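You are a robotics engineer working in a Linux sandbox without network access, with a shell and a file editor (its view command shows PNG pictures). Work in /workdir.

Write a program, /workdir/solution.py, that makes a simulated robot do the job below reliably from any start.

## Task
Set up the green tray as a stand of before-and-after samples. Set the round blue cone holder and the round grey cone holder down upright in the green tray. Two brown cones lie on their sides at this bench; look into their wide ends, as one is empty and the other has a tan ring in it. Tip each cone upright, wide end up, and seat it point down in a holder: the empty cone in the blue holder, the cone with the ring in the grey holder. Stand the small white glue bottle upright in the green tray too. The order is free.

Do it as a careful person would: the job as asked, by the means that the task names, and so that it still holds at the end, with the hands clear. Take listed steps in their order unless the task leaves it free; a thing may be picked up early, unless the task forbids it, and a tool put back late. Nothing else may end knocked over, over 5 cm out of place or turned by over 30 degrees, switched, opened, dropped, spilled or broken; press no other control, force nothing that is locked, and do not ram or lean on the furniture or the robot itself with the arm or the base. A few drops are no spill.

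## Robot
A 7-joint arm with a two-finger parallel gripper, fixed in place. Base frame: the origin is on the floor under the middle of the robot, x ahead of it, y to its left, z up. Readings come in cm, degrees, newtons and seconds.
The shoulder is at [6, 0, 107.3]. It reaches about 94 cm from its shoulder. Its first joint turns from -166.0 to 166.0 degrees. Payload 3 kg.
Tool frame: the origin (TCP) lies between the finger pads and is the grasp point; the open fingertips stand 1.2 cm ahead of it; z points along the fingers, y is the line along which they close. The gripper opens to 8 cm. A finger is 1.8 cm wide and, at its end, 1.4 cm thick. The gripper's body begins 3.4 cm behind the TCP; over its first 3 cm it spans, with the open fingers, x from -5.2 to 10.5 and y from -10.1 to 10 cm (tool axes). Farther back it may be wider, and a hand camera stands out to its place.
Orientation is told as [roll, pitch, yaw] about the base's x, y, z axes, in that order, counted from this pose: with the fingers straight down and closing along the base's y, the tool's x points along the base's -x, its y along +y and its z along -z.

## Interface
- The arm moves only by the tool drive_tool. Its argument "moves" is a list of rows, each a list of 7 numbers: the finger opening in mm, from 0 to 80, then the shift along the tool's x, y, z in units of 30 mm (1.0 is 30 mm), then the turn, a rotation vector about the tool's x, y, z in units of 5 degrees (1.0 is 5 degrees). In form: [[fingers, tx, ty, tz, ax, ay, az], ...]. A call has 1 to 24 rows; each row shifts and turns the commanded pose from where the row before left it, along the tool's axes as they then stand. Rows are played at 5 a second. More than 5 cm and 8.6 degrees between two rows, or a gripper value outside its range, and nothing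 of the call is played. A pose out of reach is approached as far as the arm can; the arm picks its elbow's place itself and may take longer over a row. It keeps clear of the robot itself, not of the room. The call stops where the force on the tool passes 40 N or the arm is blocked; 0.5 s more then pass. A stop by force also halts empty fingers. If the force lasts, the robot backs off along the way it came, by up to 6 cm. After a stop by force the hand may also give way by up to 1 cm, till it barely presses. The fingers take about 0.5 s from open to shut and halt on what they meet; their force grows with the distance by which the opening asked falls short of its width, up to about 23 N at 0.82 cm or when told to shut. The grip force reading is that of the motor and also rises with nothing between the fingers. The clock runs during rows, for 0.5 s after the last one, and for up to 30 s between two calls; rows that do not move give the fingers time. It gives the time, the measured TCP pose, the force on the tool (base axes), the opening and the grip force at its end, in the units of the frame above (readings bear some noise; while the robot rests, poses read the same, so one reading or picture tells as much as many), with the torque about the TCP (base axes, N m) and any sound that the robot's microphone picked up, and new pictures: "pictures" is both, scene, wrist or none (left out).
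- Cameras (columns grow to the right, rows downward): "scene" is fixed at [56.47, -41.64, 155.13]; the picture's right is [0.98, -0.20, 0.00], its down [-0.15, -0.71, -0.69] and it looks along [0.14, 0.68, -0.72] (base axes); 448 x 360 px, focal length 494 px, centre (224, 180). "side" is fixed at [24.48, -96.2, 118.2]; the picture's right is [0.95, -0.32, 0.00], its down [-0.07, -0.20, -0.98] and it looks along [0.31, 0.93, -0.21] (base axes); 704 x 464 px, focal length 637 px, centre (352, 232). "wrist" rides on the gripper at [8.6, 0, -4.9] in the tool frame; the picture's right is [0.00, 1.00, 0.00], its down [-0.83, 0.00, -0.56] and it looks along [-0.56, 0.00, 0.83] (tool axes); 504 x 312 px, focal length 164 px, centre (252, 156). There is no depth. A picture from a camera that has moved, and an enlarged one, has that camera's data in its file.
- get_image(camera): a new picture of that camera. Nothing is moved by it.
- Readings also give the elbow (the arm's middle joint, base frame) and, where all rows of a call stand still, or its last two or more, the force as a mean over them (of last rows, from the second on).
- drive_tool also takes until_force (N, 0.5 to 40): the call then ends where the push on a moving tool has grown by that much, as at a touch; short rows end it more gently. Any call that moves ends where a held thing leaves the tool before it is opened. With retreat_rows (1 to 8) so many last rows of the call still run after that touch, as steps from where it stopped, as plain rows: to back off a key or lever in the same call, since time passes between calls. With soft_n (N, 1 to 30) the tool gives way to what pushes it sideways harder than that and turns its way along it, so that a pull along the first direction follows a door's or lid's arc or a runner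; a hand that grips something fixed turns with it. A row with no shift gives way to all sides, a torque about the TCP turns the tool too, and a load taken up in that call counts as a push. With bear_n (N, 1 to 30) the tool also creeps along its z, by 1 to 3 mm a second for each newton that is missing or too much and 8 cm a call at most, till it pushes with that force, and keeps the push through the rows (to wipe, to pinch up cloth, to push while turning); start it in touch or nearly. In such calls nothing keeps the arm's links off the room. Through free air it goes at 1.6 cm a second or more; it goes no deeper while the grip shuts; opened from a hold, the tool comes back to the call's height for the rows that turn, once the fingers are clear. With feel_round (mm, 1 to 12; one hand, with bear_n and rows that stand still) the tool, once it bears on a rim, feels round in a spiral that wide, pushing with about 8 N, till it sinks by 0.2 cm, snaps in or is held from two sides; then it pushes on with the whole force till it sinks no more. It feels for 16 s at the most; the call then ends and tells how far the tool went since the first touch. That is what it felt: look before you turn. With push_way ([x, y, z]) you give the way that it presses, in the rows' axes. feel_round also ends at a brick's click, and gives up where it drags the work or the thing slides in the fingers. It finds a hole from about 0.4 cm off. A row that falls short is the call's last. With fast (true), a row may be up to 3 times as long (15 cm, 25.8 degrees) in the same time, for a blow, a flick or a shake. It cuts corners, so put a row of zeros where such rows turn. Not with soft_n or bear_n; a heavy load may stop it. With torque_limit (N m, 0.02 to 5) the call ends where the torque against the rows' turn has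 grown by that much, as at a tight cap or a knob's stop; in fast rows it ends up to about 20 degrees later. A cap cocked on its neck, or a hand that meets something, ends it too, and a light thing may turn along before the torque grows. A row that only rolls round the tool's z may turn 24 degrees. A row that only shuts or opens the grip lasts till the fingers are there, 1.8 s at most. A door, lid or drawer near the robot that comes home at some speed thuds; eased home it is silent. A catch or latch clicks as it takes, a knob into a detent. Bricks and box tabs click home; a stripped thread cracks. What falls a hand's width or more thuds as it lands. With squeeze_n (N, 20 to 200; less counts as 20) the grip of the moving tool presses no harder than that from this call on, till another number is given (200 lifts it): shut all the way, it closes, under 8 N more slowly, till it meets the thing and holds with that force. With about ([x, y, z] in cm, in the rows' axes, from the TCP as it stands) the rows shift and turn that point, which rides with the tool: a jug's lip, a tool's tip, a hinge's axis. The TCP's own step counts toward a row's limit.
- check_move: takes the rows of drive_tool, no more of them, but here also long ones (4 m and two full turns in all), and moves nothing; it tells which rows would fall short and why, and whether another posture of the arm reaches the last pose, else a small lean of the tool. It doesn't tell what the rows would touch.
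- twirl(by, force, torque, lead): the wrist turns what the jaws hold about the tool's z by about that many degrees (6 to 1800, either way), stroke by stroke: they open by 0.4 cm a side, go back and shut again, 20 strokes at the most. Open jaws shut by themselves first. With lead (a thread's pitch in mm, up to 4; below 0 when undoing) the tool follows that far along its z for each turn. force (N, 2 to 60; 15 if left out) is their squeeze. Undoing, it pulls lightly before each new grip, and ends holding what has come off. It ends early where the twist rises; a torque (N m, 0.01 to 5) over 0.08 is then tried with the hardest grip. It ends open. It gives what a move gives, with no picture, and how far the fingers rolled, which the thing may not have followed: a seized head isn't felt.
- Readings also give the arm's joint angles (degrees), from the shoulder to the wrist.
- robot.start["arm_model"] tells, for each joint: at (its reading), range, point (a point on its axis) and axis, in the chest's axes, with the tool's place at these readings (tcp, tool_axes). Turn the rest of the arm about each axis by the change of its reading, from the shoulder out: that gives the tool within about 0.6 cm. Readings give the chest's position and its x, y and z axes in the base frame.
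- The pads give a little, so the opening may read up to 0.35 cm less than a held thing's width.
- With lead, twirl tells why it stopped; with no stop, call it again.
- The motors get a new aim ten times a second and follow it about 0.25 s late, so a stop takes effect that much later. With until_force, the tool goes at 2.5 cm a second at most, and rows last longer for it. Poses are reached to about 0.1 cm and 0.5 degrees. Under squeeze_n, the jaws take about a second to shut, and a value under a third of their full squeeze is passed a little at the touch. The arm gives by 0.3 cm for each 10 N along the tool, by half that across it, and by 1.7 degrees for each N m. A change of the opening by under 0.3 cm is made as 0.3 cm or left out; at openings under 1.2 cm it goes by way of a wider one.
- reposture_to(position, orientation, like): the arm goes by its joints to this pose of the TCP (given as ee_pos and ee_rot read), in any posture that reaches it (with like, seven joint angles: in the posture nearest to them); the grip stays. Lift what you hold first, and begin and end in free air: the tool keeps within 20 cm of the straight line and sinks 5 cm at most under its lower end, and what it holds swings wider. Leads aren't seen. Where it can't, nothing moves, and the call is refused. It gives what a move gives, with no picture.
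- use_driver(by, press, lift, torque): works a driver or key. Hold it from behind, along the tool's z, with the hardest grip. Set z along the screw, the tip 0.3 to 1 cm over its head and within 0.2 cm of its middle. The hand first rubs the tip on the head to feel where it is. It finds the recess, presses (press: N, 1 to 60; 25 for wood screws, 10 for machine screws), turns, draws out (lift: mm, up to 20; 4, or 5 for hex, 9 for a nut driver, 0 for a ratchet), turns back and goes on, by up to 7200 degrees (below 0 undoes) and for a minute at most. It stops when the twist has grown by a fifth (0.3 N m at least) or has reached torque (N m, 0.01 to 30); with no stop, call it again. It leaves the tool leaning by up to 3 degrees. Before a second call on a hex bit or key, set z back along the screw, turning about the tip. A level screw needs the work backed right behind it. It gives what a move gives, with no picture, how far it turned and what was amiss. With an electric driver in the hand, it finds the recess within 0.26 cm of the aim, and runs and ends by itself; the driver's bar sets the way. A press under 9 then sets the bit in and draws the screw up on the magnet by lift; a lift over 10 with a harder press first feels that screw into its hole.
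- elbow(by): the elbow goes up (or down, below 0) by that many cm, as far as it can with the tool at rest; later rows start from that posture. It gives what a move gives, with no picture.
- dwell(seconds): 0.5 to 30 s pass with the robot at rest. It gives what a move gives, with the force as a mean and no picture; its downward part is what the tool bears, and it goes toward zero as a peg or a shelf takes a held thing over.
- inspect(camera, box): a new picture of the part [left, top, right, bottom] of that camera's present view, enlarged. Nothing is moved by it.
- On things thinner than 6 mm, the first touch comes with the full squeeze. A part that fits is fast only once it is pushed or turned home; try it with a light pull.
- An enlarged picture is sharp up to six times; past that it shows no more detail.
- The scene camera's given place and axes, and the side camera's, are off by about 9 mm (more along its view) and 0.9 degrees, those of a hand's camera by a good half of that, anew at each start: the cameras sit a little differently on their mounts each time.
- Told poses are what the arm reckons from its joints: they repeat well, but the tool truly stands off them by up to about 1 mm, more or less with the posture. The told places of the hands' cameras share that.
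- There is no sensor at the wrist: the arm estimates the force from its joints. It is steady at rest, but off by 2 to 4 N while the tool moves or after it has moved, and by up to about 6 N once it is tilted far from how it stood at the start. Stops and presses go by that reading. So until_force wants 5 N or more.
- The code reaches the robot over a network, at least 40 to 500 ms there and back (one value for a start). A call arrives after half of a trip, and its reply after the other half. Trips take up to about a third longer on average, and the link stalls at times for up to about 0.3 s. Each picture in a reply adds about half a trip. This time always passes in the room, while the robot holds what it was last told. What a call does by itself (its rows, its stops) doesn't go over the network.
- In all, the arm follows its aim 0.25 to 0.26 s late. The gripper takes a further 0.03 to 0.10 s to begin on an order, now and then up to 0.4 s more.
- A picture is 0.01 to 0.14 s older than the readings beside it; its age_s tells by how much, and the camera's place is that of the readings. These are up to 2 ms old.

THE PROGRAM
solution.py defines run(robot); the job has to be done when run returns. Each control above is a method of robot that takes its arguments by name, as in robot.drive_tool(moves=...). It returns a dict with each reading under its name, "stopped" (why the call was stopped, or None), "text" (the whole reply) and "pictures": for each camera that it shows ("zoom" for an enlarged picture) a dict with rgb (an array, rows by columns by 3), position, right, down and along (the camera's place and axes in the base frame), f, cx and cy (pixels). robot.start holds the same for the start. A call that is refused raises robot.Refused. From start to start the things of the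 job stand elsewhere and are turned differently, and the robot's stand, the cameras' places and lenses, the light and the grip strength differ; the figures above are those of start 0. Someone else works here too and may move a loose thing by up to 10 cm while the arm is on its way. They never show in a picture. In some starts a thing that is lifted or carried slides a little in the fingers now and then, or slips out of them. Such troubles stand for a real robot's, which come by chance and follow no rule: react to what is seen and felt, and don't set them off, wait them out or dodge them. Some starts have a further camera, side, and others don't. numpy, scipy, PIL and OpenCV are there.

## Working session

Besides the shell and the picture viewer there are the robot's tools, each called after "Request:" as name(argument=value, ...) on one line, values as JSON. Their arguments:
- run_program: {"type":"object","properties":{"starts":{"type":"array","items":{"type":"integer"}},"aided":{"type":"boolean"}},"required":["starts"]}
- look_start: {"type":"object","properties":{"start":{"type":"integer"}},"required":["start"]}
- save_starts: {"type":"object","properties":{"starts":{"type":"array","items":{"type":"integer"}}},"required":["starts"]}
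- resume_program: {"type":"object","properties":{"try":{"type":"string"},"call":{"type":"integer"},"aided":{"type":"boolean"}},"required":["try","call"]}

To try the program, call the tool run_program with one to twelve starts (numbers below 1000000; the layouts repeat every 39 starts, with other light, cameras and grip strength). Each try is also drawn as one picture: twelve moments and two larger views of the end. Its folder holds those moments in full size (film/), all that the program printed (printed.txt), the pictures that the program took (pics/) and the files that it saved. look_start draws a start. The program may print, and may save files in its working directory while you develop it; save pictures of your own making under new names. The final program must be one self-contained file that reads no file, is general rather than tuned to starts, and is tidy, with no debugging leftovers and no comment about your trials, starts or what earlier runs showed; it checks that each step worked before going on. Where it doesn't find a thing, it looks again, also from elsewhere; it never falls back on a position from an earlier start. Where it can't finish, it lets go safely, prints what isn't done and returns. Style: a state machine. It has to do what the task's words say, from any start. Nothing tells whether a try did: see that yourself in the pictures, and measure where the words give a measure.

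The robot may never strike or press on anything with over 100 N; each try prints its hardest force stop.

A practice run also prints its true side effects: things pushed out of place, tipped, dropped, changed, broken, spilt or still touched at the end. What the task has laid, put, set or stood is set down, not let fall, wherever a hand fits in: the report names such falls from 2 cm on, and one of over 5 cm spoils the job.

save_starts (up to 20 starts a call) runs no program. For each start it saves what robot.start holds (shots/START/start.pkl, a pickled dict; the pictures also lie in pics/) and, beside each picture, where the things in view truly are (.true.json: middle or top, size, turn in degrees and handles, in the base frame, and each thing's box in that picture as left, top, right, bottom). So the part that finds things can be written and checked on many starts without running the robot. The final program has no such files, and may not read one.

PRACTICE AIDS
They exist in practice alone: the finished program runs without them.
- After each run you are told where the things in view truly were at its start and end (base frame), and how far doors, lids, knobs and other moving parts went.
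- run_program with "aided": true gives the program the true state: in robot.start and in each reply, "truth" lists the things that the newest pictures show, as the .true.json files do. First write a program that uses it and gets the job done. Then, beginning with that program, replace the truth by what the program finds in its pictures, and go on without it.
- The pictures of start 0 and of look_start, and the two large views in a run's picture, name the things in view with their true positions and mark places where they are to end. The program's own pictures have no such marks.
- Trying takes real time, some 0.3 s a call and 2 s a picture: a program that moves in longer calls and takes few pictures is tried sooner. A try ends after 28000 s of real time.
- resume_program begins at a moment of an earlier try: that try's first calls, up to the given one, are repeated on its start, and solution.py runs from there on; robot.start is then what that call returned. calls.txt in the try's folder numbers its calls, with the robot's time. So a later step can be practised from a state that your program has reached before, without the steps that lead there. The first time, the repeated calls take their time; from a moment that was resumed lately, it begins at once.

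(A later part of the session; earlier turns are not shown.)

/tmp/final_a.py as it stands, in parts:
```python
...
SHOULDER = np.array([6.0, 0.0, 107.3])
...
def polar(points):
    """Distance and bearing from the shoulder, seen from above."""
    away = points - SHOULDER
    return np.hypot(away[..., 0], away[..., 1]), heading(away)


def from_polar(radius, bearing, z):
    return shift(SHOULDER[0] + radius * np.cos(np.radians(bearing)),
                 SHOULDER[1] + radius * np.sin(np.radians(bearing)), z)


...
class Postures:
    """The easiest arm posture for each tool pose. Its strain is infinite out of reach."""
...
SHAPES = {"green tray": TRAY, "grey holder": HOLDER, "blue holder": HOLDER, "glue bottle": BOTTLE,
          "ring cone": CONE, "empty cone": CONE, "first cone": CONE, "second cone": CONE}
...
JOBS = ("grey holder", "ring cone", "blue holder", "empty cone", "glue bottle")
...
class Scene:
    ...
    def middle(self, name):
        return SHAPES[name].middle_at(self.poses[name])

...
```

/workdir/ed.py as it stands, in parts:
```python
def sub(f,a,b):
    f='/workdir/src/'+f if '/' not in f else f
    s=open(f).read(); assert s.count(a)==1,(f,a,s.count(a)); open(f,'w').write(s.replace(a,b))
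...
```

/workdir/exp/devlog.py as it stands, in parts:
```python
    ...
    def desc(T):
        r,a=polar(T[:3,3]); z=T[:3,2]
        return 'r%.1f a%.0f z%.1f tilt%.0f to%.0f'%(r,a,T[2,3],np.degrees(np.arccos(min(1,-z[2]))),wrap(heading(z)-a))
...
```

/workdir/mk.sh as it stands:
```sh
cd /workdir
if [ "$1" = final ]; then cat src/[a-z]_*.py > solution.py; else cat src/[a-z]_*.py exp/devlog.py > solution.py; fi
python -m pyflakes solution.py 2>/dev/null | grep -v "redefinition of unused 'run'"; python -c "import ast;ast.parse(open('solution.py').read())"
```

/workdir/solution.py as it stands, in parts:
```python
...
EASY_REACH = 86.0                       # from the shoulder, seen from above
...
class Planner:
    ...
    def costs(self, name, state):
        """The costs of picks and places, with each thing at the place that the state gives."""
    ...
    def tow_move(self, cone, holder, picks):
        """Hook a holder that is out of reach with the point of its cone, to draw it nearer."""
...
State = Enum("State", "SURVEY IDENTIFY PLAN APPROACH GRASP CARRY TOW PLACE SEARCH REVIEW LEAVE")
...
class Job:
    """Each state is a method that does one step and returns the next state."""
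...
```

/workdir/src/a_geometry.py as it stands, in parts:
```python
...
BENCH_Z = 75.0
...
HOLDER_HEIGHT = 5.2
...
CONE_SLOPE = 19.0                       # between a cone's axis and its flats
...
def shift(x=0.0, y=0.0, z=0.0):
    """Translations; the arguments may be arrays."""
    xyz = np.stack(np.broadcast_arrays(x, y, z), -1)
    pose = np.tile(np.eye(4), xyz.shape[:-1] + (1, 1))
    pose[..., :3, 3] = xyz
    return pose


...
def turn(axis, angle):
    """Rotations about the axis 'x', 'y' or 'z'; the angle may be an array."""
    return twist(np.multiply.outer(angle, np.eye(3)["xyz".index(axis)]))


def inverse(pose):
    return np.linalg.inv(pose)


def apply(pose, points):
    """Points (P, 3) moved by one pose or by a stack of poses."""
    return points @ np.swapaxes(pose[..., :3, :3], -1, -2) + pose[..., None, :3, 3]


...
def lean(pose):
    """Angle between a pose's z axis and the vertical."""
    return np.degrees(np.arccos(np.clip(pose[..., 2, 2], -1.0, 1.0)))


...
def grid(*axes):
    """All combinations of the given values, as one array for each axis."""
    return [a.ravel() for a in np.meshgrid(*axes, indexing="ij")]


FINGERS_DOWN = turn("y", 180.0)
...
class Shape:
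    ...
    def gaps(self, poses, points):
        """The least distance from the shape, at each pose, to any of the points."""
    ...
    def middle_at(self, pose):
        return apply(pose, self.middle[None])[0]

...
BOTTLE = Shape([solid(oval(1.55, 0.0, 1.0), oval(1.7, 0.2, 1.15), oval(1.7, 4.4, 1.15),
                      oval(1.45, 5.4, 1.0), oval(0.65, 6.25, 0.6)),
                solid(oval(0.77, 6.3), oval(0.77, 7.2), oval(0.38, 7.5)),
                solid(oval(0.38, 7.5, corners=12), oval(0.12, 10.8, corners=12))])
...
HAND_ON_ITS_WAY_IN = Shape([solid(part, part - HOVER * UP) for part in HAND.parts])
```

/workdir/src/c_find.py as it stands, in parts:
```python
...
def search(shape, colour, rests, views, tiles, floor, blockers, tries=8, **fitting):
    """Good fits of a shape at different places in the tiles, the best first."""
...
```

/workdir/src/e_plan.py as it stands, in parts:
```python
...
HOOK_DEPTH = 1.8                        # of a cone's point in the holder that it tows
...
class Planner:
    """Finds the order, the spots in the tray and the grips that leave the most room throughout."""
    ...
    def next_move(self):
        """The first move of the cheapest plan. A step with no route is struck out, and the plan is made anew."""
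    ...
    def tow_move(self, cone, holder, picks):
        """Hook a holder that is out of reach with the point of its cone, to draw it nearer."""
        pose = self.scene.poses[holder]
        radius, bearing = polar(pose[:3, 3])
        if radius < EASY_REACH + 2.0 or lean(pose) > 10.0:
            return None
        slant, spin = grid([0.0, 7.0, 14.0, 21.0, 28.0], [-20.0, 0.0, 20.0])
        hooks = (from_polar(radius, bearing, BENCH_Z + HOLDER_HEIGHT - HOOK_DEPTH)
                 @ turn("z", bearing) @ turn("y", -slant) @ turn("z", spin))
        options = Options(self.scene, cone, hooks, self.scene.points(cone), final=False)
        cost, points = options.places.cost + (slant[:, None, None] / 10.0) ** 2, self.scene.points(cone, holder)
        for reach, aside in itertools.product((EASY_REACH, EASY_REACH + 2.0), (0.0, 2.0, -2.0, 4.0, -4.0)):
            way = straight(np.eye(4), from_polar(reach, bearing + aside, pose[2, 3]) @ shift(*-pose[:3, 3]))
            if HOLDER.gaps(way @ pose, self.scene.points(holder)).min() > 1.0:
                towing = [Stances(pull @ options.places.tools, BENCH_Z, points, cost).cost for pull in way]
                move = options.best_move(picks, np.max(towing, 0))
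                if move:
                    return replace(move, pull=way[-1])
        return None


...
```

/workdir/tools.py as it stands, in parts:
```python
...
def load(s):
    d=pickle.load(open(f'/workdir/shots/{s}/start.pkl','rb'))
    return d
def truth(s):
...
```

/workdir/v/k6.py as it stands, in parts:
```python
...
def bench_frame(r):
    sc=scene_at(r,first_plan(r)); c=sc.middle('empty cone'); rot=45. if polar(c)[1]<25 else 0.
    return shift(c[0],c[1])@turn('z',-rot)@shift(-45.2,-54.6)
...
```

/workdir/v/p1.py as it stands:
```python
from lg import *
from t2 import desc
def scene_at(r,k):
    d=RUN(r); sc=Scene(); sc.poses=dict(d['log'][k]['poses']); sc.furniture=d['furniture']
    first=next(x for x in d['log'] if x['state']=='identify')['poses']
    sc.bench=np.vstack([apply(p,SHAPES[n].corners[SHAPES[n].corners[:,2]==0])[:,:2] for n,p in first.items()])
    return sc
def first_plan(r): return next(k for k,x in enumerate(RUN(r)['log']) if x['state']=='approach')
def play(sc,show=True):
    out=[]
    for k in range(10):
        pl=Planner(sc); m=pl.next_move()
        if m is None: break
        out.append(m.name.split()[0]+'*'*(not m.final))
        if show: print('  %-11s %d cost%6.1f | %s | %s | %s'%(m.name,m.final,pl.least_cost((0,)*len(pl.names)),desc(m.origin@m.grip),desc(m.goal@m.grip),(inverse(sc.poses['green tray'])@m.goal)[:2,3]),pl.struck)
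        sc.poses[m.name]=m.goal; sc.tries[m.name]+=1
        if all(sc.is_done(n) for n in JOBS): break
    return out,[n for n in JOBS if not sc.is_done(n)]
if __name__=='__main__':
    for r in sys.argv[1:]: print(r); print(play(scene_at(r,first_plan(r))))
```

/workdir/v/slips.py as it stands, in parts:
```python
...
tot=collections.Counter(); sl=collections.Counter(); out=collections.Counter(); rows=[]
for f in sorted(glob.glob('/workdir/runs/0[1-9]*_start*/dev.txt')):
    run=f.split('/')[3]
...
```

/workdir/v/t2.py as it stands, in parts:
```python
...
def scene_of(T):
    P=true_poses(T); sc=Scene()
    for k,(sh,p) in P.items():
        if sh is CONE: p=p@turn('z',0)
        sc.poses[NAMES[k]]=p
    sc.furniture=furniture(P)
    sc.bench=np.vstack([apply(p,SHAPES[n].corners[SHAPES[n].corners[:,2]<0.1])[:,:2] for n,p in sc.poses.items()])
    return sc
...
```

```bash
cd /workdir/v && export OMP_NUM_THREADS=1 OPENBLAS_NUM_THREADS=1 && cat > k9.py <<'E'
from t2 import *
for s in range(39):
    sc=scene_of(truth(s)); c=sc.middle('empty cone'); rot=45. if polar(c)[1]<25 else 0.
    B=shift(c[0],c[1])@turn('z',-rot)@shift(-45.2,-54.6)
    print(s,int(rot),' '.join('%s r%.0f (%.0f,%.0f)'%(n[:4],polar(sc.middle(n))[0],*apply(inverse(B),sc.middle(n)[None])[0,:2]) for n in ('grey holder','blue holder','glue bottle')))
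E
python k9.py
```

```text
0 45 grey r78 (40,73) blue r89 (51,80) glue r91 (62,74)
1 0 grey r67 (33,56) blue r85 (33,76) glue r91 (50,74)
2 0 grey r62 (33,56) blue r81 (37,75) glue r77 (49,64)
3 45 grey r58 (32,55) blue r81 (44,75) glue r88 (58,74)
4 45 grey r72 (35,69) blue r85 (36,83) glue r90 (63,73)
5 45 grey r65 (31,54) blue r90 (50,71) glue r84 (61,57)
6 0 grey r78 (43,69) blue r87 (56,72) glue r77 (64,51)
7 0 grey r62 (33,56) blue r85 (37,79) glue r88 (65,65)
8 45 grey r59 (33,56) blue r91 (58,78) glue r81 (62,61)
9 45 grey r72 (39,67) blue r90 (58,76) glue r71 (55,54)
10 0 grey r67 (33,56) blue r81 (43,67) glue r88 (56,68)
11 0 grey r65 (32,60) blue r78 (33,73) glue r90 (56,75)
12 0 grey r62 (33,56) blue r84 (54,70) glue r74 (58,53)
13 0 grey r77 (36,71) blue r88 (50,76) glue r80 (57,61)
14 0 grey r86 (47,75) blue r90 (34,85) glue r73 (57,52)
15 45 grey r59 (33,56) blue r91 (59,77) glue r79 (61,59)
16 0 grey r85 (36,80) blue r89 (59,71) glue r80 (57,61)
17 0 grey r62 (33,56) blue r82 (59,63) glue r87 (51,74)
18 0 grey r62 (33,56) blue r90 (34,86) glue r77 (56,58)
19 0 grey r67 (33,56) blue r84 (47,68) glue r89 (58,67)
20 0 grey r62 (33,56) blue r82 (41,74) glue r89 (58,72)
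21 0 grey r67 (33,56) blue r85 (37,74) glue r86 (49,70)
22 0 grey r62 (33,56) blue r78 (43,69) glue r81 (66,54)
23 45 grey r78 (34,77) blue r91 (46,85) glue r84 (58,69)
24 45 grey r59 (33,56) blue r89 (33,88) glue r87 (66,65)
25 0 grey r62 (33,56) blue r78 (45,68) glue r86 (66,61)
26 45 grey r64 (33,56) blue r89 (47,77) glue r85 (58,66)
27 45 grey r59 (33,56) blue r83 (21,86) glue r77 (63,54)
28 0 grey r65 (33,60) blue r80 (41,72) glue r82 (56,65)
29 0 grey r67 (33,56) blue r91 (35,81) glue r87 (49,70)
30 45 grey r72 (36,69) blue r88 (53,77) glue r74 (60,54)
31 45 grey r59 (33,56) blue r91 (38,88) glue r94 (66,74)
32 0 grey r62 (33,56) blue r85 (41,78) glue r85 (52,71)
33 0 grey r62 (33,56) blue r87 (41,79) glue r77 (56,59)
34 0 grey r62 (33,56) blue r81 (52,67) glue r75 (61,52)
35 45 grey r58 (32,55) blue r90 (56,78) glue r87 (65,67)
36 0 grey r62 (33,56) blue r91 (34,86) glue r86 (58,68)
37 0 grey r62 (33,56) blue r81 (38,75) glue r90 (61,71)
38 0 grey r62 (33,56) blue r91 (48,81) glue r84 (62,62)
```

```bash
cd /workdir/v && export OMP_NUM_THREADS=1 OPENBLAS_NUM_THREADS=1 && cat > k10.py <<'E'
from k6 import *
import glob,re,pickle
for f in sorted(glob.glob('/workdir/runs/0[2-4]*_start*/data.pkl')):
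    r=':'.join(re.search(r'(\d+)_start(\d+)',f).groups())
    try:
        d=RUN(r); k0=first_plan(r); B=bench_frame(r)
    except Exception as e: continue
    first=next(x for x in d['log'] if x['state']=='identify')['poses']
    for n in ('grey holder','blue holder','glue bottle'):
        g=[x for x in d['log'] if x['state']=='grasp' and x['move'] and (x['move']['name']==n or (n=='blue holder' and x['move'].get('pull') is not None))]
        if not g or n not in first or n not in g[0]['poses']: continue
        a,b=first[n][:3,3],g[0]['poses'][n][:3,3]
        if np.linalg.norm(a-b)>1.5: print(r,n,'moved %.1f'%np.linalg.norm(a-b),'r %.1f -> %.1f'%(polar(a)[0],polar(b)[0]),apply(inverse(B),np.array([a,b]))[:,:2].round().ravel())
E
python k10.py 2>&1 | tail -40
```

```text
034:333 glue bottle moved 69.4 r 61.0 -> 86.3 [-18.  51.  49.  70.]
```

```bash
cd /workdir && ls runs | cut -c1-3 | uniq -c | tr '\n' ' '; ls runs/*/data.pkl | wc -l; cat exp/devlog.py; cat v/show.sh
```

```text
      1 003       1 004       1 005       1 006      12 007       1 008      12 009       2 010       2 011       8 012      10 013       1 014       1 015       1 016      12 017      10 018      10 019       1 020      12 021      12 022       4 023       3 024       3 025      12 026       1 027       1 028       1 029       1 030       3 031       2 032      12 033       1 034       1 035       2 036       4 037      12 038       3 039      12 040       1 041       1 042       1 043      12 044       1 045       2 046      12 047       2 048 160


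# ======== development wrapper (not part of the final program)
def run(robot):
    import pickle, time, traceback, resource, faulthandler
    np.set_printoptions(suppress=True,precision=2,linewidth=200)
    out=open('dev.txt','w'); LOG=[]; last={}
    faulthandler.enable(out)
    print([(k,resource.getrlimit(getattr(resource,k))) for k in ('RLIMIT_AS','RLIMIT_CPU','RLIMIT_DATA','RLIMIT_RSS')],file=out)
    def P(*a): print(*a,file=out,flush=True)
    def tp(T):
        o={}
        for t in T or []:
            n=t['name']
            if n=='green packing tray':
                c=t.get('top',t.get('centre')); o['green tray']=np.array([c[0],c[1],77.5]),t
            if n in('blue cone holder','grey cone holder'):
                c=np.array(t.get('top',t.get('centre'))); hs=[h for h in T if h['name']=='cone holder']
                h=min(hs,key=lambda h:np.linalg.norm(h['centre']-c)) if hs else None
                if h and np.linalg.norm(h['centre']-c)<3: o[n[:4]+' holder']=np.array(h['centre']),h
            if n=='glue bottle': o[n]=np.array(t['centre']),t
            if n in('brown cone','finished cone') and t['centre'][2]>70: o['empty cone' if n[0]=='b' else 'ring cone']=np.array(t['centre']),t
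        return o
    class R:
        Refused=robot.Refused; start=robot.start
        def __getattr__(s,k):
            def f(**kw):
                o=getattr(robot,k)(**kw)
                if k in('get_image','inspect'):
                    last['truth']=tp(o.get('truth')); LOG.append(dict(pic=list(o['pictures'].values())[0],truth=o.get('truth'),state=last.get('state'),opening=job.arm.opening,error=job.eyes.error,poses=dict(job.scene.poses),move=job.move and {**vars(job.move),"tow":None}))
                elif k=='check_move':
                    if 'every row' not in o['text']: P('      check:',o['text'].split('truth')[0][:260].replace('\n',' '))
                else:
                    last['o']=o
                    if o['stopped'] and 'as was asked' not in o['stopped']: P('      STOP',o['stopped'][:200],o['ft_force'])
                    elif o['stopped']: P('      touch z=%.2f'%o['ee_pos'][2],o['ft_force'])
                return o
            return f
    def desc(T):
        r,a=polar(T[:3,3]); z=T[:3,2]
        return 'r%.1f a%.0f z%.1f tilt%.0f to%.0f'%(r,a,T[2,3],np.degrees(np.arccos(min(1,-z[2]))),wrap(heading(z)-a))
    def off(name):
        t=last.get('truth',{}).get(name)
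        if t is None or name not in job.scene.poses: return ''
        p=job.scene.poses[name]; sh=SHAPES[name]; c=apply(p,np.array([[0,0,sh.middle[2]]]))[0]
        per={TRAY:180,HOLDER:60,BOTTLE:180,CONE:60}[sh]
        return '%s err %s yaw %.0f tilt %.0f/%s'%(name[:5],c-t[0],(heading(p[:3,0])-t[1].get('yaw',0)+per/2)%per-per/2,lean(p),t[1].get('tilt'))
    job=Job(R())
    def wrapstate(n):
        g=getattr(job,n)
        def f():
            last['state']=n; t=time.process_time(); s=g(); o=last.get('o',robot.start); m=job.move
            x=''
            if n=='plan' and m: x='%s final=%d | %s | %s'%(m.name,m.final,desc(m.origin@m.grip),desc(m.goal@m.grip))
            if n in('approach','carry','place') and m: x=off(m.name)+' op %.2f q %s'%(job.arm.opening,np.round(o['joint angles']).astype(int))
            if n=='tow': x='%s op %.2f'%(desc(job.arm.pose),job.arm.opening)
            if n=='grasp': x='op %.2f'%job.arm.opening
            if n in('survey','identify','review','search'): x='%s %s\n      '%(job.eyes.error,len(job.scene.furniture))+'\n      '.join('%s %s %s'%(k,job.scene.middle(k),off(k)) for k in job.scene.poses)
        setattr(job,n,f)
    for n in 'survey identify plan approach grasp carry tow place search review leave'.split(): wrapstate(n)
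    def spy(obj,n,fmt):
        g=getattr(obj,n)
        def f(*a,**k):
            r=g(*a,**k); x=fmt(r,*a,**k)
            if x: P('     ',x)
            return r
        setattr(obj,n,f)
    spy(job.eyes,'track',lambda r,name,v,closely=False: r.name not in('SAME','HIDDEN') or (closely and r.name!='SAME') and 1 and '' if False else ('track %s %s %s'%(name,r.name,off(name)) if r.name in('MOVED','GONE') or (closely and r.name=='HIDDEN') else ''))
    spy(job.eyes,'find',lambda r,name,*a,**k: '' if r and last['state']=='survey' else 'find %s %s %s'%(name,r,off(name) if r else ''))
    spy(job.eyes,'grip_now',lambda r,name,g,v: '' if r is g else 'slid %.2f %.1f'%difference(inverse(r),inverse(g)))
    spy(job.eyes,'ring_evidence',lambda r,name,v: 'ring %s %s'%(name,r))
    spy(job.arm,'untwist',lambda r,g: 'UNTWIST %s'%np.round(job.arm.joints))
    spy(job.arm,'travel',lambda r,g,*a: '' if r else 'travel FAILED %s from %s'%(desc(g),desc(job.arm.pose)))
    try: job.run()
    except Exception: P(traceback.format_exc()); raise
    finally: pickle.dump(dict(start=robot.start,log=LOG,furniture=job.scene.furniture),open('data.pkl','wb'))
# compact view of a dev log
grep -v -E "^(grasp    -> CARRY|approach -> GRASP|carry    -> CARRY|      touch|      find|      ring |      check)" $1 | sed -E 's/ q \[.*//; s/ cpu=[0-9.]+//; s/  +/ /g; s/ t=[0-9]+//; s/ op [0-9.]+$//' | cut -c1-${2:-130} | awk '/^(identify|review|search)/{i=1;print $1,$2,$3,$4;next} /^(plan|survey)/{i=0} !(i&&/^ (green|grey|blue|glue|ring|empty) [a-z]+ \[/)'
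```

```bash
cd /workdir && grep -l -E "track (blue|grey) holder (MOVED|GONE)" runs/0[2-4]*/dev.txt | tr '\n' ' ' | sed 's#runs/##g; s#/dev.txt##g'; cd v; export OMP_NUM_THREADS=1 OPENBLAS_NUM_THREADS=1; sed -i 's/except Exception as e: continue/except Exception as e: print(r,repr(e)[:80]); continue/' k10.py; python k10.py 2>&1 | cut -c1-120 | tail -8
```

```text
021_start128 022_start130 023_start15 023_start23 023_start29 024_start38 025_start77 031_start119 031_start322 032_start2 034_start333 036_start333 037_start224 040_start348 040_start350 040_start352 040_start356 044_start365 048_start375 034:333 glue bottle moved 69.4 r 61.0 -> 86.3 [-18.  51.  49.  70.]
041:352 KeyError('wrist')
042:350 KeyError('wrist')
043:348 KeyError('wrist')
046:31 EOFError('Ran out of input')
```

```bash
cd /workdir/v && export OMP_NUM_THREADS=1 OPENBLAS_NUM_THREADS=1 && cat > k10.py <<'E'
from k6 import *
from t2 import scene_of,truth
import glob,re,pickle
n0=0
for f in sorted(glob.glob('/workdir/runs/0[1-4]*_start*/data.pkl')):
    r=':'.join(re.search(r'(\d+)_start(\d+)',f).groups())
    try:
        d=RUN(r); k0=first_plan(r); B=bench_frame(r)
    except Exception as e: continue
    t=scene_of(truth(int(r.split(':')[1])%39)); n0+=1
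    for n in JOBS:
        g=[x for x in d['log'] if x['state'] in('grasp','carry') and x['move'] and (x['move']['name']==n or (n=='blue holder' and x['move'].get('pull') is not None))]
        if not g or n not in g[0]['poses']: continue
        a,b=t.middle(n),SHAPES[n].middle_at(g[0]['poses'][n])
        if np.linalg.norm(a-b)>2: print(r,n,'moved %.1f'%np.linalg.norm(a-b),'r %.1f -> %.1f'%(polar(a)[0],polar(b)[0]),apply(inverse(B),np.array([a,b]))[:,:2].round().ravel())
print(n0)
E
python k10.py 2>&1 | tail -50
```

```text
127
```

```bash
cd /workdir && grep -E -A3 "track (blue|grey) holder (MOVED|GONE)" runs/040_start350/dev.txt runs/044_start365/dev.txt runs/023_start15/dev.txt | cut -c1-170 | head -24; cd v; export OMP_NUM_THREADS=1 OPENBLAS_NUM_THREADS=1; python - <<'E'
from k6 import *
from t2 import scene_of,truth
d=RUN('023:15'); t=scene_of(truth(15)); print(t.middle('blue holder'))
for x in d['log']:
    if 'blue holder' in x['poses']: print(x['state'],x['move'] and x['move']['name'],x['poses']['blue holder'][:2,3])
E
```

```text
runs/040_start350/dev.txt:      track grey holder MOVED 
runs/040_start350/dev.txt-grasp    -> PLAN     t=89 cpu=0.6 pic=11 M212/268 op 8.00
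runs/040_start350/dev.txt-plan     -> APPROACH t=89 cpu=3.7 pic=11 M212/268 grey holder final=1 | r67.1 a66 z78.7 tilt12 to-66 | r59.1 a78 z79.1 tilt12 to-120
runs/040_start350/dev.txt-approach -> GRASP    t=101 cpu=0.3 pic=12 M212/268  op 8.00 q [  74   30   -5  105  -13   42 -101]
--
runs/044_start365/dev.txt:      track grey holder MOVED 
runs/044_start365/dev.txt-grasp    -> PLAN     t=86 cpu=0.6 pic=11 M212/233 op 7.99
runs/044_start365/dev.txt-plan     -> APPROACH t=86 cpu=4.9 pic=11 M212/233 grey holder final=0 | r89.9 a57 z79.9 tilt42 to5 | r77.2 a63 z79.9 tilt42 to-2
runs/044_start365/dev.txt-approach -> GRASP    t=93 cpu=0.3 pic=12 M212/233  op 7.99 q [ 60  53  -2  82  38   4 -39]
--
runs/023_start15/dev.txt:      track blue holder MOVED blue  err [-0.09 -0.04  0.  ] yaw -5 tilt 0/0
runs/023_start15/dev.txt-carry    -> PLACE    t=110 cpu=0.3 pic=15 empty err [-0.16  0.06  0.08] yaw 0 tilt 71/71 op 6.97 q [  5  42 -11  99  58  51  -2]
runs/023_start15/dev.txt-      touch z=79.48 [-0.7, -0.4, 0.9]
runs/023_start15/dev.txt-place    -> PLAN     t=115 cpu=0.2 pic=16 empty err [-0.11  0.01 -0.06] yaw -0 tilt 71/71 op 7.98 q [  2  33 -14 102  52  58   0]
[96.1 12.8 77.6]
identify None [96.17 12.83]
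identify None [96.17 12.83]
approach empty cone [96.1  12.82]
grasp empty cone [96.1  12.82]
carry empty cone [96.1  12.82]
carry empty cone [96.1  12.82]
carry empty cone [90.82 12.1 ]
carry empty cone [90.82 12.1 ]
place empty cone [91.81 12.26]
approach grey holder [91.91 12.35]
grasp grey holder [91.91 12.35]
carry grey holder [91.91 12.35]
carry grey holder [91.91 12.35]
place grey holder [91.91 12.35]
approach ring cone [91.91 12.35]
grasp ring cone [91.91 12.35]
carry ring cone [91.91 12.35]
carry ring cone [91.91 12.35]
place ring cone [91.91 12.35]
approach blue holder [91.91 12.35]
grasp blue holder [91.84 12.35]
carry blue holder [91.89 12.36]
carry blue holder [91.91 12.41]
place blue holder [61.63 43.29]
approach glue bottle [61.58 43.33]
grasp glue bottle [61.58 43.33]
carry glue bottle [61.58 43.33]
carry glue bottle [61.58 43.33]
place glue bottle [61.58 43.33]
approach empty cone [61.58 43.33]
grasp empty cone [61.58 43.33]
carry empty cone [61.58 43.33]
carry empty cone [61.58 43.33]
place empty cone [61.58 43.33]
review None [61.58 43.33]
review None [61.58 43.33]
```

```bash
cd /workdir/v && export OMP_NUM_THREADS=1 OPENBLAS_NUM_THREADS=1 && sed -i "s/x\['state'\] in('grasp','carry')/x['state']=='carry'/" k10.py && python k10.py 2>&1 | tail -50
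```

```text
012:1 blue holder moved 8.4 r 85.4 -> 78.7 [33. 76. 35. 68.]
012:6 grey holder moved 6.9 r 78.4 -> 72.5 [43. 69. 38. 65.]
013:13 blue holder moved 6.7 r 87.7 -> 90.0 [50. 76. 45. 81.]
013:9 grey holder moved 6.7 r 72.0 -> 77.1 [39. 67. 37. 74.]
017:20 grey holder moved 9.2 r 62.2 -> 71.2 [33. 56. 35. 65.]
018:25 blue holder moved 6.8 r 78.4 -> 76.0 [45. 68. 49. 63.]
019:35 grey holder moved 6.9 r 57.9 -> 64.8 [32. 55. 36. 61.]
019:36 blue holder moved 7.2 r 91.0 -> 83.7 [34. 87. 33. 80.]
021:128 grey holder moved 8.5 r 65.2 -> 70.5 [32. 60. 40. 62.]
023:23 grey holder moved 7.5 r 78.2 -> 74.0 [34. 77. 38. 70.]
024:38 grey holder moved 6.9 r 62.2 -> 69.1 [33. 56. 36. 62.]
031:119 blue holder moved 5.6 r 81.4 -> 83.1 [37. 75. 33. 79.]
031:322 blue holder moved 8.5 r 81.0 -> 85.4 [43. 67. 38. 74.]
034:333 blue holder moved 9.0 r 85.0 -> 76.1 [37. 74. 35. 65.]
036:333 blue holder moved 6.7 r 85.0 -> 83.5 [37. 74. 31. 75.]
037:224 grey holder moved 8.1 r 66.7 -> 74.8 [33. 56. 35. 64.]
040:348 grey holder moved 9.3 r 62.2 -> 71.1 [33. 56. 34. 65.]
040:350 grey holder moved 5.2 r 62.2 -> 67.1 [33. 56. 34. 61.]
040:356 grey holder moved 8.1 r 65.4 -> 73.5 [31. 54. 35. 61.]
044:365 grey holder moved 8.8 r 85.6 -> 90.8 [47. 75. 56. 76.]
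048:375 blue holder moved 10.0 r 88.8 -> 80.7 [33. 88. 36. 79.]
127
```

```bash
cd /workdir && export OMP_NUM_THREADS=1 OPENBLAS_NUM_THREADS=1 && cat > /tmp/e1.py <<'E'
from ed import *
sub('e_plan.py','''        slant, spin = grid([0.0, 7.0, 14.0, 21.0, 28.0], [-20.0, 0.0, 20.0])
        hooks = (from_polar(radius, bearing, BENCH_Z + HOLDER_HEIGHT - HOOK_DEPTH)
''','''        slant, spin = grid(np.arange(0.0, 50.0, 7.0), [-20.0, 0.0, 20.0])
        depth = HOOK_DEPTH / np.maximum(np.tan(np.radians(slant + CONE_SLOPE)), 1.0)    # the flank clears the rim
        hooks = (from_polar(radius, bearing, BENCH_Z + HOLDER_HEIGHT - depth)
''')
E
PYTHONPATH=. python /tmp/e1.py && bash mk.sh && cd v && cat > k11.py <<'E'
from k6 import *
import pickle,time
F=pickle.load(open('furn.pkl','rb'))
r=sys.argv[1]
for rad in map(float,sys.argv[2:]):
    sc=scene_at(r,first_plan(r)); sc.furniture=F[r]; p=sc.poses['blue holder']; b=polar(p[:3,3])[1]
    sc.poses['blue holder']=shift(*(from_polar(rad,b,75.0)-p)[:3,3])@p; t=time.time()
    for k in range(8):
        m=Planner(sc).next_move()
        if m is None or m.pull is not None: break
        sc.poses[m.name]=m.goal; sc.tries[m.name]+=1
    print(rad,k,m and (m.name,'slant %.0f'%lean(m.goal),desc(m.origin@m.grip),desc(m.goal@m.grip),desc(m.pull@m.goal@m.grip)),'%.0fs'%(time.time()-t),flush=True)
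E
python k11.py 048:377 95 97 97.8 98.6 99.3 100
```

```text
95.0 0 ('empty cone', 'slant 14', 'r70.0 tilt 39 to  84 st 0.4 q7   10', 'r91.4 tilt 54 to   0 st 0.4 q7   -2', 'r82.4 tilt 54 to   0 st 0.2 q7   -2') 4s
97.0 0 ('empty cone', 'slant 28', 'r70.1 tilt 51 to 100 st 0.4 q7   10', 'r91.3 tilt 52 to   0 st 0.5 q7   -2', 'r80.3 tilt 52 to   0 st 0.3 q7   -2') 3s
97.8 0 ('empty cone', 'slant 28', 'r70.1 tilt 51 to 100 st 0.4 q7   10', 'r92.1 tilt 52 to   0 st 1.5 q7   -2', 'r80.3 tilt 52 to   0 st 0.3 q7   -2') 3s
98.6 0 ('empty cone', 'slant 35', 'r70.1 tilt 51 to 100 st 0.4 q7   10', 'r91.9 tilt 59 to   0 st 1.5 q7   -2', 'r79.3 tilt 59 to   0 st 2.0 q7   -2') 2s
99.3 0 ('empty cone', 'slant 49', 'r70.1 tilt 45 to  93 st 0.6 q7 -169', 'r91.1 tilt 76 to -21 st 4.1 q7  -31', 'r77.8 tilt 76 to -21 st 3.2 q7   10') 2s
100.0 3 None 9s
```

View /workdir/runs/047_start377/film.png

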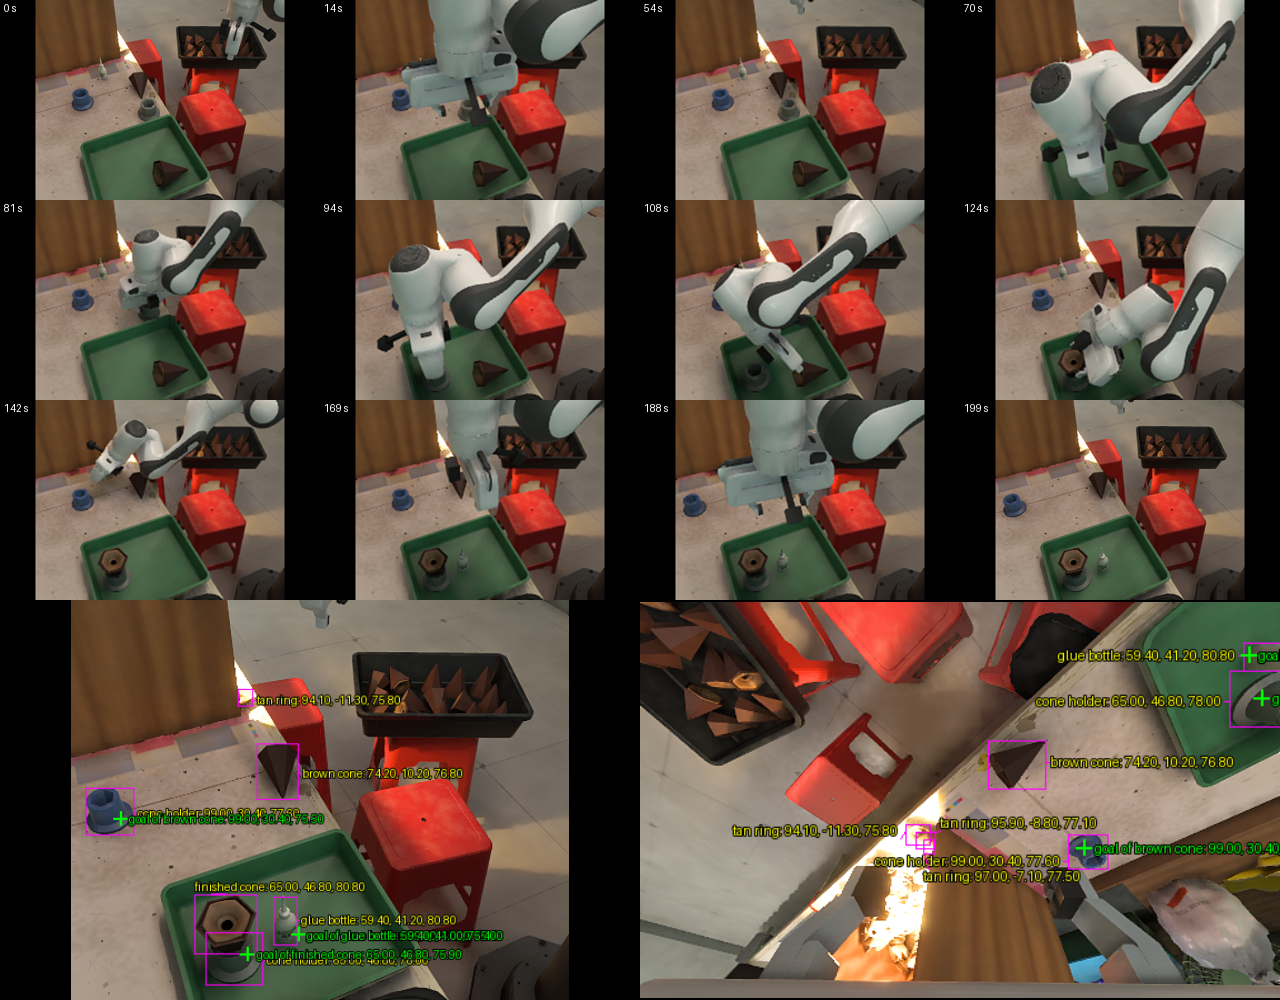

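```bash
cd /workdir && wc -l runs/047_start377/calls.txt && head -5 runs/047_start377/calls.txt | cut -c1-200 && awk '{print $2}' runs/047_start377/calls.txt | uniq -c | awk '{printf "%s:%s ",$1,$2}' | cut -c1-900; cat mkr.sh exp/resume.py
```

```text
111 runs/047_start377/calls.txt
1 0.7 s check_move
2 6.0 s drive_tool
3 6.1 s get_image
4 6.2 s check_move
5 10.2 s drive_tool
1:0.7 1:6.0 1:6.1 1:6.2 2:10.2 1:10.4 1:14.3 1:14.4 1:17.0 2:20.4 1:20.5 1:20.6 2:23.4 1:23.5 1:53.6 1:58.7 1:58.8 1:59.1 1:64.2 1:64.3 1:69.6 2:73.2 1:75.2 1:75.3 1:76.6 1:79.4 1:80.7 2:82.1 1:82.7 1:87.6 1:87.7 1:89.2 1:90.7 1:92.1 2:94.2 1:96.8 1:96.9 1:102.2 1:105.4 1:105.5 1:107.1 1:107.2 1:108.5 1:111.2 1:112.5 2:113.9 1:114.3 1:118.8 1:118.9 1:120.3 1:123.7 1:125.1 1:127.2 1:127.3 2:129.1 1:134.6 2:136.3 1:138.1 1:138.2 1:139.7 1:142.4 1:144.0 2:145.3 1:146.0 1:146.1 1:151.4 1:152.9 1:153.0 1:154.6 1:156.2 1:157.6 1:159.7 1:159.8 2:161.0 1:166.4 1:168.9 1:170.3 1:170.4 1:174.3 1:174.4 1:176.3 1:176.4 1:178.5 1:179.7 2:184.1 1:184.2 2:188.4 1:188.9 1:192.8 1:192.9 1:193.0 2:195.8 1:195.9 1:196.0 2:198.8 1:198.9 
cd /workdir
(cat src/[a-z]_*.py; echo; echo "RESUME=('$1',$2,'$3')"; cat exp/resume.py $4 exp/devlog.py) > solution.py


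# ======== development: begin from a logged moment
import pickle as _pk
_init = Job.__init__
def _resume(self, robot):
    d = _pk.load(open('/workdir/runs/%s/data.pkl' % RESUME[0], 'rb')); e = d['log'][RESUME[1]]
    start = robot.start
    robot.start = d['start']; _init(self, robot); robot.start = start
    o = robot.dwell(seconds=0.5); self.arm.note(o)
    self.scene.poses = dict(e['poses']); self.scene.furniture = d['furniture']; self.eyes.error = e['error']
    self.move = e['move'] and Move(**e['move']); self.holding = RESUME[2] == 'CARRY'
    if self.holding: self.arm.ordered = 0.0
    first = next(x for x in d['log'] if x['state'] == 'identify')['poses']
    self.scene.bench = np.vstack([apply(pose, SHAPES[n].corners[SHAPES[n].corners[:, 2] == 0])[:, :2] for n, pose in first.items()])
    b = polar(self.scene.middle("green tray"))[1]
    self.stations = [station(62.0, b - o) for o in (19.0, 38.0, 55.0, -19.0, -38.0)]
Job.__init__ = _resume
Job.survey = lambda self: State[RESUME[2]]
_resume0 = Job.__init__
def _resume1(self, robot):
    _resume0(self, robot)
    d = _pk.load(open('/workdir/runs/%s/data.pkl' % RESUME[0], 'rb'))
    vs = [View(x['pic'], self.eyes.mount) for x in d['log'][:3]]
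    b = polar(self.scene.middle("green tray"))[1]
    self.eyes.balance(vs, from_polar(*grid(np.arange(60.0, 90.0, 2.0), b - np.arange(15.0, 32.0)), BENCH_Z)[:, :3, 3])
    if RESUME[2] == 'SEARCH':
        n = self.move.name; self.lost[n] = [self.arm.pose[:3, 3]]; self.scene.fallen.add(n); self.scene.tries[n] += 1; self.scene.poses.pop(n, None)
Job.__init__ = _resume1
```

```bash
cd /workdir/v && export OMP_NUM_THREADS=1 OPENBLAS_NUM_THREADS=1 && cat > k12.py <<'E'
from k6 import *
import pickle,time
F=pickle.load(open('furn.pkl','rb')); r='048:377'
for furn in ('old','new'):
  for d in (0,0.3,0.6):
    sc=scene_at(r,first_plan(r)); 
    if furn=='new': sc.furniture=F[r]
    p=sc.poses['blue holder']; sc.poses['blue holder']=shift(99.0+d-p[0,3],30.4-p[1,3])@p
    m=Planner(sc).next_move()
    print(furn,d,m and (m.name,m.pull is not None,'slant %.0f'%lean(m.goal),desc(m.origin@m.grip),desc(m.goal@m.grip)))
E
python k12.py
```

```text
old 0 ('empty cone', True, 'slant 35', 'r70.1 tilt 51 to 100 st 0.4 q7   10', 'r91.3 tilt 55 to -19 st 1.8 q7   90')
old 0.3 ('empty cone', True, 'slant 35', 'r70.1 tilt 45 to  93 st 0.4 q7   10', 'r91.6 tilt 62 to  23 st 3.0 q7 -105')
old 0.6 ('empty cone', True, 'slant 35', 'r70.1 tilt 51 to 100 st 0.4 q7   10', 'r91.8 tilt 58 to -10 st 1.9 q7   56')
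new 0 ('empty cone', True, 'slant 35', 'r70.1 tilt 51 to 100 st 0.4 q7   10', 'r91.3 tilt 55 to -19 st 1.8 q7   90')
new 0.3 ('empty cone', True, 'slant 35', 'r70.1 tilt 45 to  93 st 0.4 q7   10', 'r91.6 tilt 62 to  23 st 3.0 q7 -105')
new 0.6 ('empty cone', True, 'slant 35', 'r70.1 tilt 51 to 100 st 0.4 q7   10', 'r91.8 tilt 58 to -10 st 1.9 q7   56')
```

```bash
cd /workdir && cat > exp/towtest.py <<'E'


# ======== development: try steep tows
SLANTS=[49.0]; _todo=[49.0,42.0,35.0]
def _plan(self):
    global EASY_REACH
    if self.lost: return State.SEARCH
    while _todo:
        SLANTS[0]=_todo.pop(0); r=polar(self.scene.middle('blue holder'))[0]; EASY_REACH=r-4.5
        pl=Planner(self.scene)
        self.move=pl.tow_move('empty cone','blue holder',pl.costs('empty cone',(0,)*5)[0])
        print('slant',SLANTS,'r %.1f'%r,self.move is not None)
        if self.move: self.adjustments=0; return State.APPROACH
    print('r %.1f'%polar(self.scene.middle('blue holder'))[0])
    return State.LEAVE
Job.plan=_plan
E
cat src/[a-z]_*.py exp/towtest.py exp/devlog.py | sed 's/grid(np.arange(0.0, 50.0, 7.0), /grid(SLANTS, /' > solution.py; python -m pyflakes solution.py
```

```text
python3.13: No module named pyflakes
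```

Request:
run_program(starts=[36,38], aided=true)

```text
start 36: the program ran to its end; ended at 305 s after 131 calls; force stops 0; side effects: none; picture: runs/049_start36/film.png
truly, at the start (base frame, cm): cone holder middle [34.5, 86.4, 77.6], turned -110.0 degrees; green packing tray top [13.0, 66.0, 75.4], turned 0.0 degrees; cone holder middle [33.0, 56.0, 77.6], turned 0.0 degrees; brown cone middle [45.2, 54.6, 76.8], turned 75.0 degrees; blue cone holder top [34.5, 86.4, 75.5], turned -110.0 degrees; finished cone middle [7.6, 58.7, 77.2], turned 175.0 degrees; grey cone holder top [33.0, 56.0, 75.5], turned 0.0 degrees; glue bottle middle [58.2, 68.5, 80.4], turned -16.0 degrees
truly, at the end (base frame, cm): cone holder middle [31.4, 74.4, 77.6], turned -134.0 degrees; green packing tray top [13.0, 66.0, 75.4], turned 0.0 degrees; cone holder middle [33.0, 56.0, 77.6], turned 0.0 degrees; brown cone middle [44.6, 54.3, 76.8], turned 77.0 degrees; blue cone holder top [31.4, 74.4, 75.5], turned -134.0 degrees; finished cone middle [7.6, 58.7, 77.2], turned 175.0 degrees; grey cone holder top [33.0, 56.0, 75.5], turned 0.0 degrees; glue bottle middle [58.2, 68.5, 80.4], turned -16.0 degrees; green packing tray middle [13.0, 66.0, 77.5], turned 0.0 degrees; tied cable coil middle [4.0, 91.5, 75.8], turned -60.0 degrees; marker pen middle [32.5, 103.8, 115.4], turned 3.0 degrees; blue label box middle [19.5, 106.5, 115.9], turned 6.0 degrees; marker pen middle [32.8, 106.8, 115.4], turned 6.0 degrees; orange box middle [10.0, 105.7, 117.0], turned 6.0 degrees; black backpack middle [-14.2, 74.6, 82.5], turned 0.0 degrees; marker pen middle [48.0, 103.5, 115.4], turned 2.0 degrees
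truly, parts that move: drill feed lever turns from 0 (shut) to 75 (open) degrees: -0 at the start, -0 to -0 on the way, -0 at the end
slant [49.0] r 90.8 True
slant [42.0] r 87.4 True
slant [35.0] r 83.3 True
r 78.5
Not in place: grey holder, ring cone, blue holder, empty cone, glue bottle

start 38: the program ran to its end; ended at 258 s after 134 calls; force stops 0; side effects: none; picture: runs/049_start38/film.png
truly, at the start (base frame, cm): cone holder middle [48.0, 80.6, 77.6], turned 73.0 degrees; green packing tray top [13.0, 66.0, 75.4], turned 0.0 degrees; cone holder middle [33.0, 56.0, 77.6], turned 0.0 degrees; brown cone middle [45.2, 54.6, 76.8], turned 75.0 degrees; blue cone holder top [48.0, 80.6, 75.5], turned 73.0 degrees; finished cone middle [7.6, 58.7, 77.2], turned 175.0 degrees; grey cone holder top [33.0, 56.0, 75.5], turned 0.0 degrees; glue bottle middle [61.7, 62.5, 80.4], turned 70.0 degrees; backpack strap middle [-11.2, 48.6, 67.6]; green packing tray middle [13.0, 66.0, 77.5], turned 0.0 degrees; black backpack middle [-14.2, 74.6, 82.5], turned 0.0 degrees; backpack strap middle [-19.7, 48.5, 64.6]
truly, at the end (base frame, cm): cone holder middle [43.4, 71.0, 77.6], turned 60.0 degrees; green packing tray top [13.0, 66.0, 75.4], turned 0.0 degrees; cone holder middle [33.0, 56.0, 77.6], turned 0.0 degrees; brown cone middle [45.4, 55.1, 76.8], turned 71.0 degrees; blue cone holder top [43.4, 71.0, 75.5], turned 60.0 degrees; finished cone middle [7.6, 58.7, 77.2], turned 175.0 degrees; grey cone holder top [33.0, 56.0, 75.5], turned 0.0 degrees; glue bottle middle [61.7, 62.5, 80.4], turned 70.0 degrees; green packing tray middle [13.0, 66.0, 77.5], turned 0.0 degrees; marker pen middle [32.5, 103.8, 115.4], turned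 3.0 degrees; marker pen middle [48.0, 103.5, 115.4], turned 2.0 degrees; marker pen middle [32.8, 106.8, 115.4], turned 6.0 degrees; tan ring middle [74.8, 72.6, 81.0], turned 101.0 degrees; blue label box middle [19.5, 106.5, 115.9], turned 6.0 degrees
slant [49.0] r 90.8 True
slant [42.0] r 89.5 True
slant [35.0] r 84.9 True
r 80.2
Not in place: grey holder, ring cone, blue holder, empty cone, glue bottle
```

```bash
cd /workdir && bash mk.sh && cd v && export OMP_NUM_THREADS=1 OPENBLAS_NUM_THREADS=1 && cat > k13.py <<'E'
from k6 import *
from t2 import scene_of,truth
import pickle,time
F=pickle.load(open('furn.pkl','rb')); r='046:70'
sc=scene_at(r,first_plan(r)); sc.furniture=F[r]; B=bench_frame(r)
t=scene_of(truth(31)); print('true',t.poses['glue bottle'][:3,3],polar(t.middle('glue bottle')),'seen',sc.poses['glue bottle'][:3,3])
sc.poses.pop('blue holder')
pose=sc.poses['glue bottle']=t.poses['glue bottle']; b=polar(pose[:3,3])[1]
for h,short in itertools.product((8.0,8.6,9.2,9.8),(0.3,0.55)):
    az,tilt,tip,flip=grid(b+np.arange(-50,10,4.),np.arange(40,100,5.),np.arange(-21,22,3.),[0,180.])
    grip=shift(-short,0,h)@turn('y',-tilt)@FINGERS_DOWN@turn('z',flip)
    side=-np.sign(tip)*1.3
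    tools=shift(*pose[:3,3])@turn('z',az)@shift(0,side)@turn('x',tip)@shift(0,-side)@grip
    wall=HAND_ON_ITS_WAY_IN.gaps(tools,sc.furniture); own=HAND_ON_ITS_WAY_IN.gaps(tools,apply(pose,BOTTLE.points))
    po=Postures(tools); ok=(wall>0.1)&(own>0.3)&np.isfinite(po.strain)
    c=np.where(ok,po.strain+np.abs(tip)/5,np.inf); print('h',h,'short',short,ok.sum())
    for k in np.argsort(c)[:2]:
        if ok[k]: print('    az %.0f tilt %.0f tip %.0f flip %.0f wall %.1f own %.1f'%(az[k]-b,tilt[k],tip[k],flip[k],wall[k],own[k]),desc(tools[k]),'d %.2f'%np.linalg.norm(tools[k,:3,3]-SHOULDER))
E
python k13.py
```

```text
true [99.4  5.8 75. ] (np.float64(93.57991237439796), np.float64(3.553419119781464)) seen [99.21  5.76 75.  ]
h 8.0 short 0.3 0
h 8.0 short 0.55 0
h 8.6 short 0.3 0
h 8.6 short 0.55 0
h 9.2 short 0.3 3
    az -42 tilt 50 tip 21 flip 0 wall 0.2 own 0.3 r91.1 tilt 53 to -24 st 4.6 q7   79 d 94.04
    az -42 tilt 55 tip 21 flip 0 wall 0.2 own 0.3 r91.1 tilt 58 to -26 st 5.6 q7   90 d 94.04
h 9.2 short 0.55 14
    az -42 tilt 50 tip 21 flip 0 wall 0.4 own 0.3 r90.9 tilt 53 to -24 st 2.4 q7   90 d 93.86
    az -42 tilt 45 tip 21 flip 0 wall 0.4 own 0.3 r90.9 tilt 49 to -21 st 2.8 q7   73 d 93.86
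h 9.8 short 0.3 12
    az -46 tilt 45 tip 21 flip 0 wall 0.4 own 0.3 r90.8 tilt 49 to -25 st 2.2 q7   84 d 93.60
    az -46 tilt 50 tip 21 flip 0 wall 0.5 own 0.3 r90.8 tilt 53 to -28 st 2.3 q7   96 d 93.60
h 9.8 short 0.55 27
    az -42 tilt 40 tip 21 flip 0 wall 0.2 own 0.3 r90.8 tilt 44 to -17 st 1.8 q7   67 d 93.58
    az -46 tilt 45 tip 21 flip 0 wall 0.7 own 0.3 r90.6 tilt 49 to -25 st 2.1 q7   90 d 93.43
```

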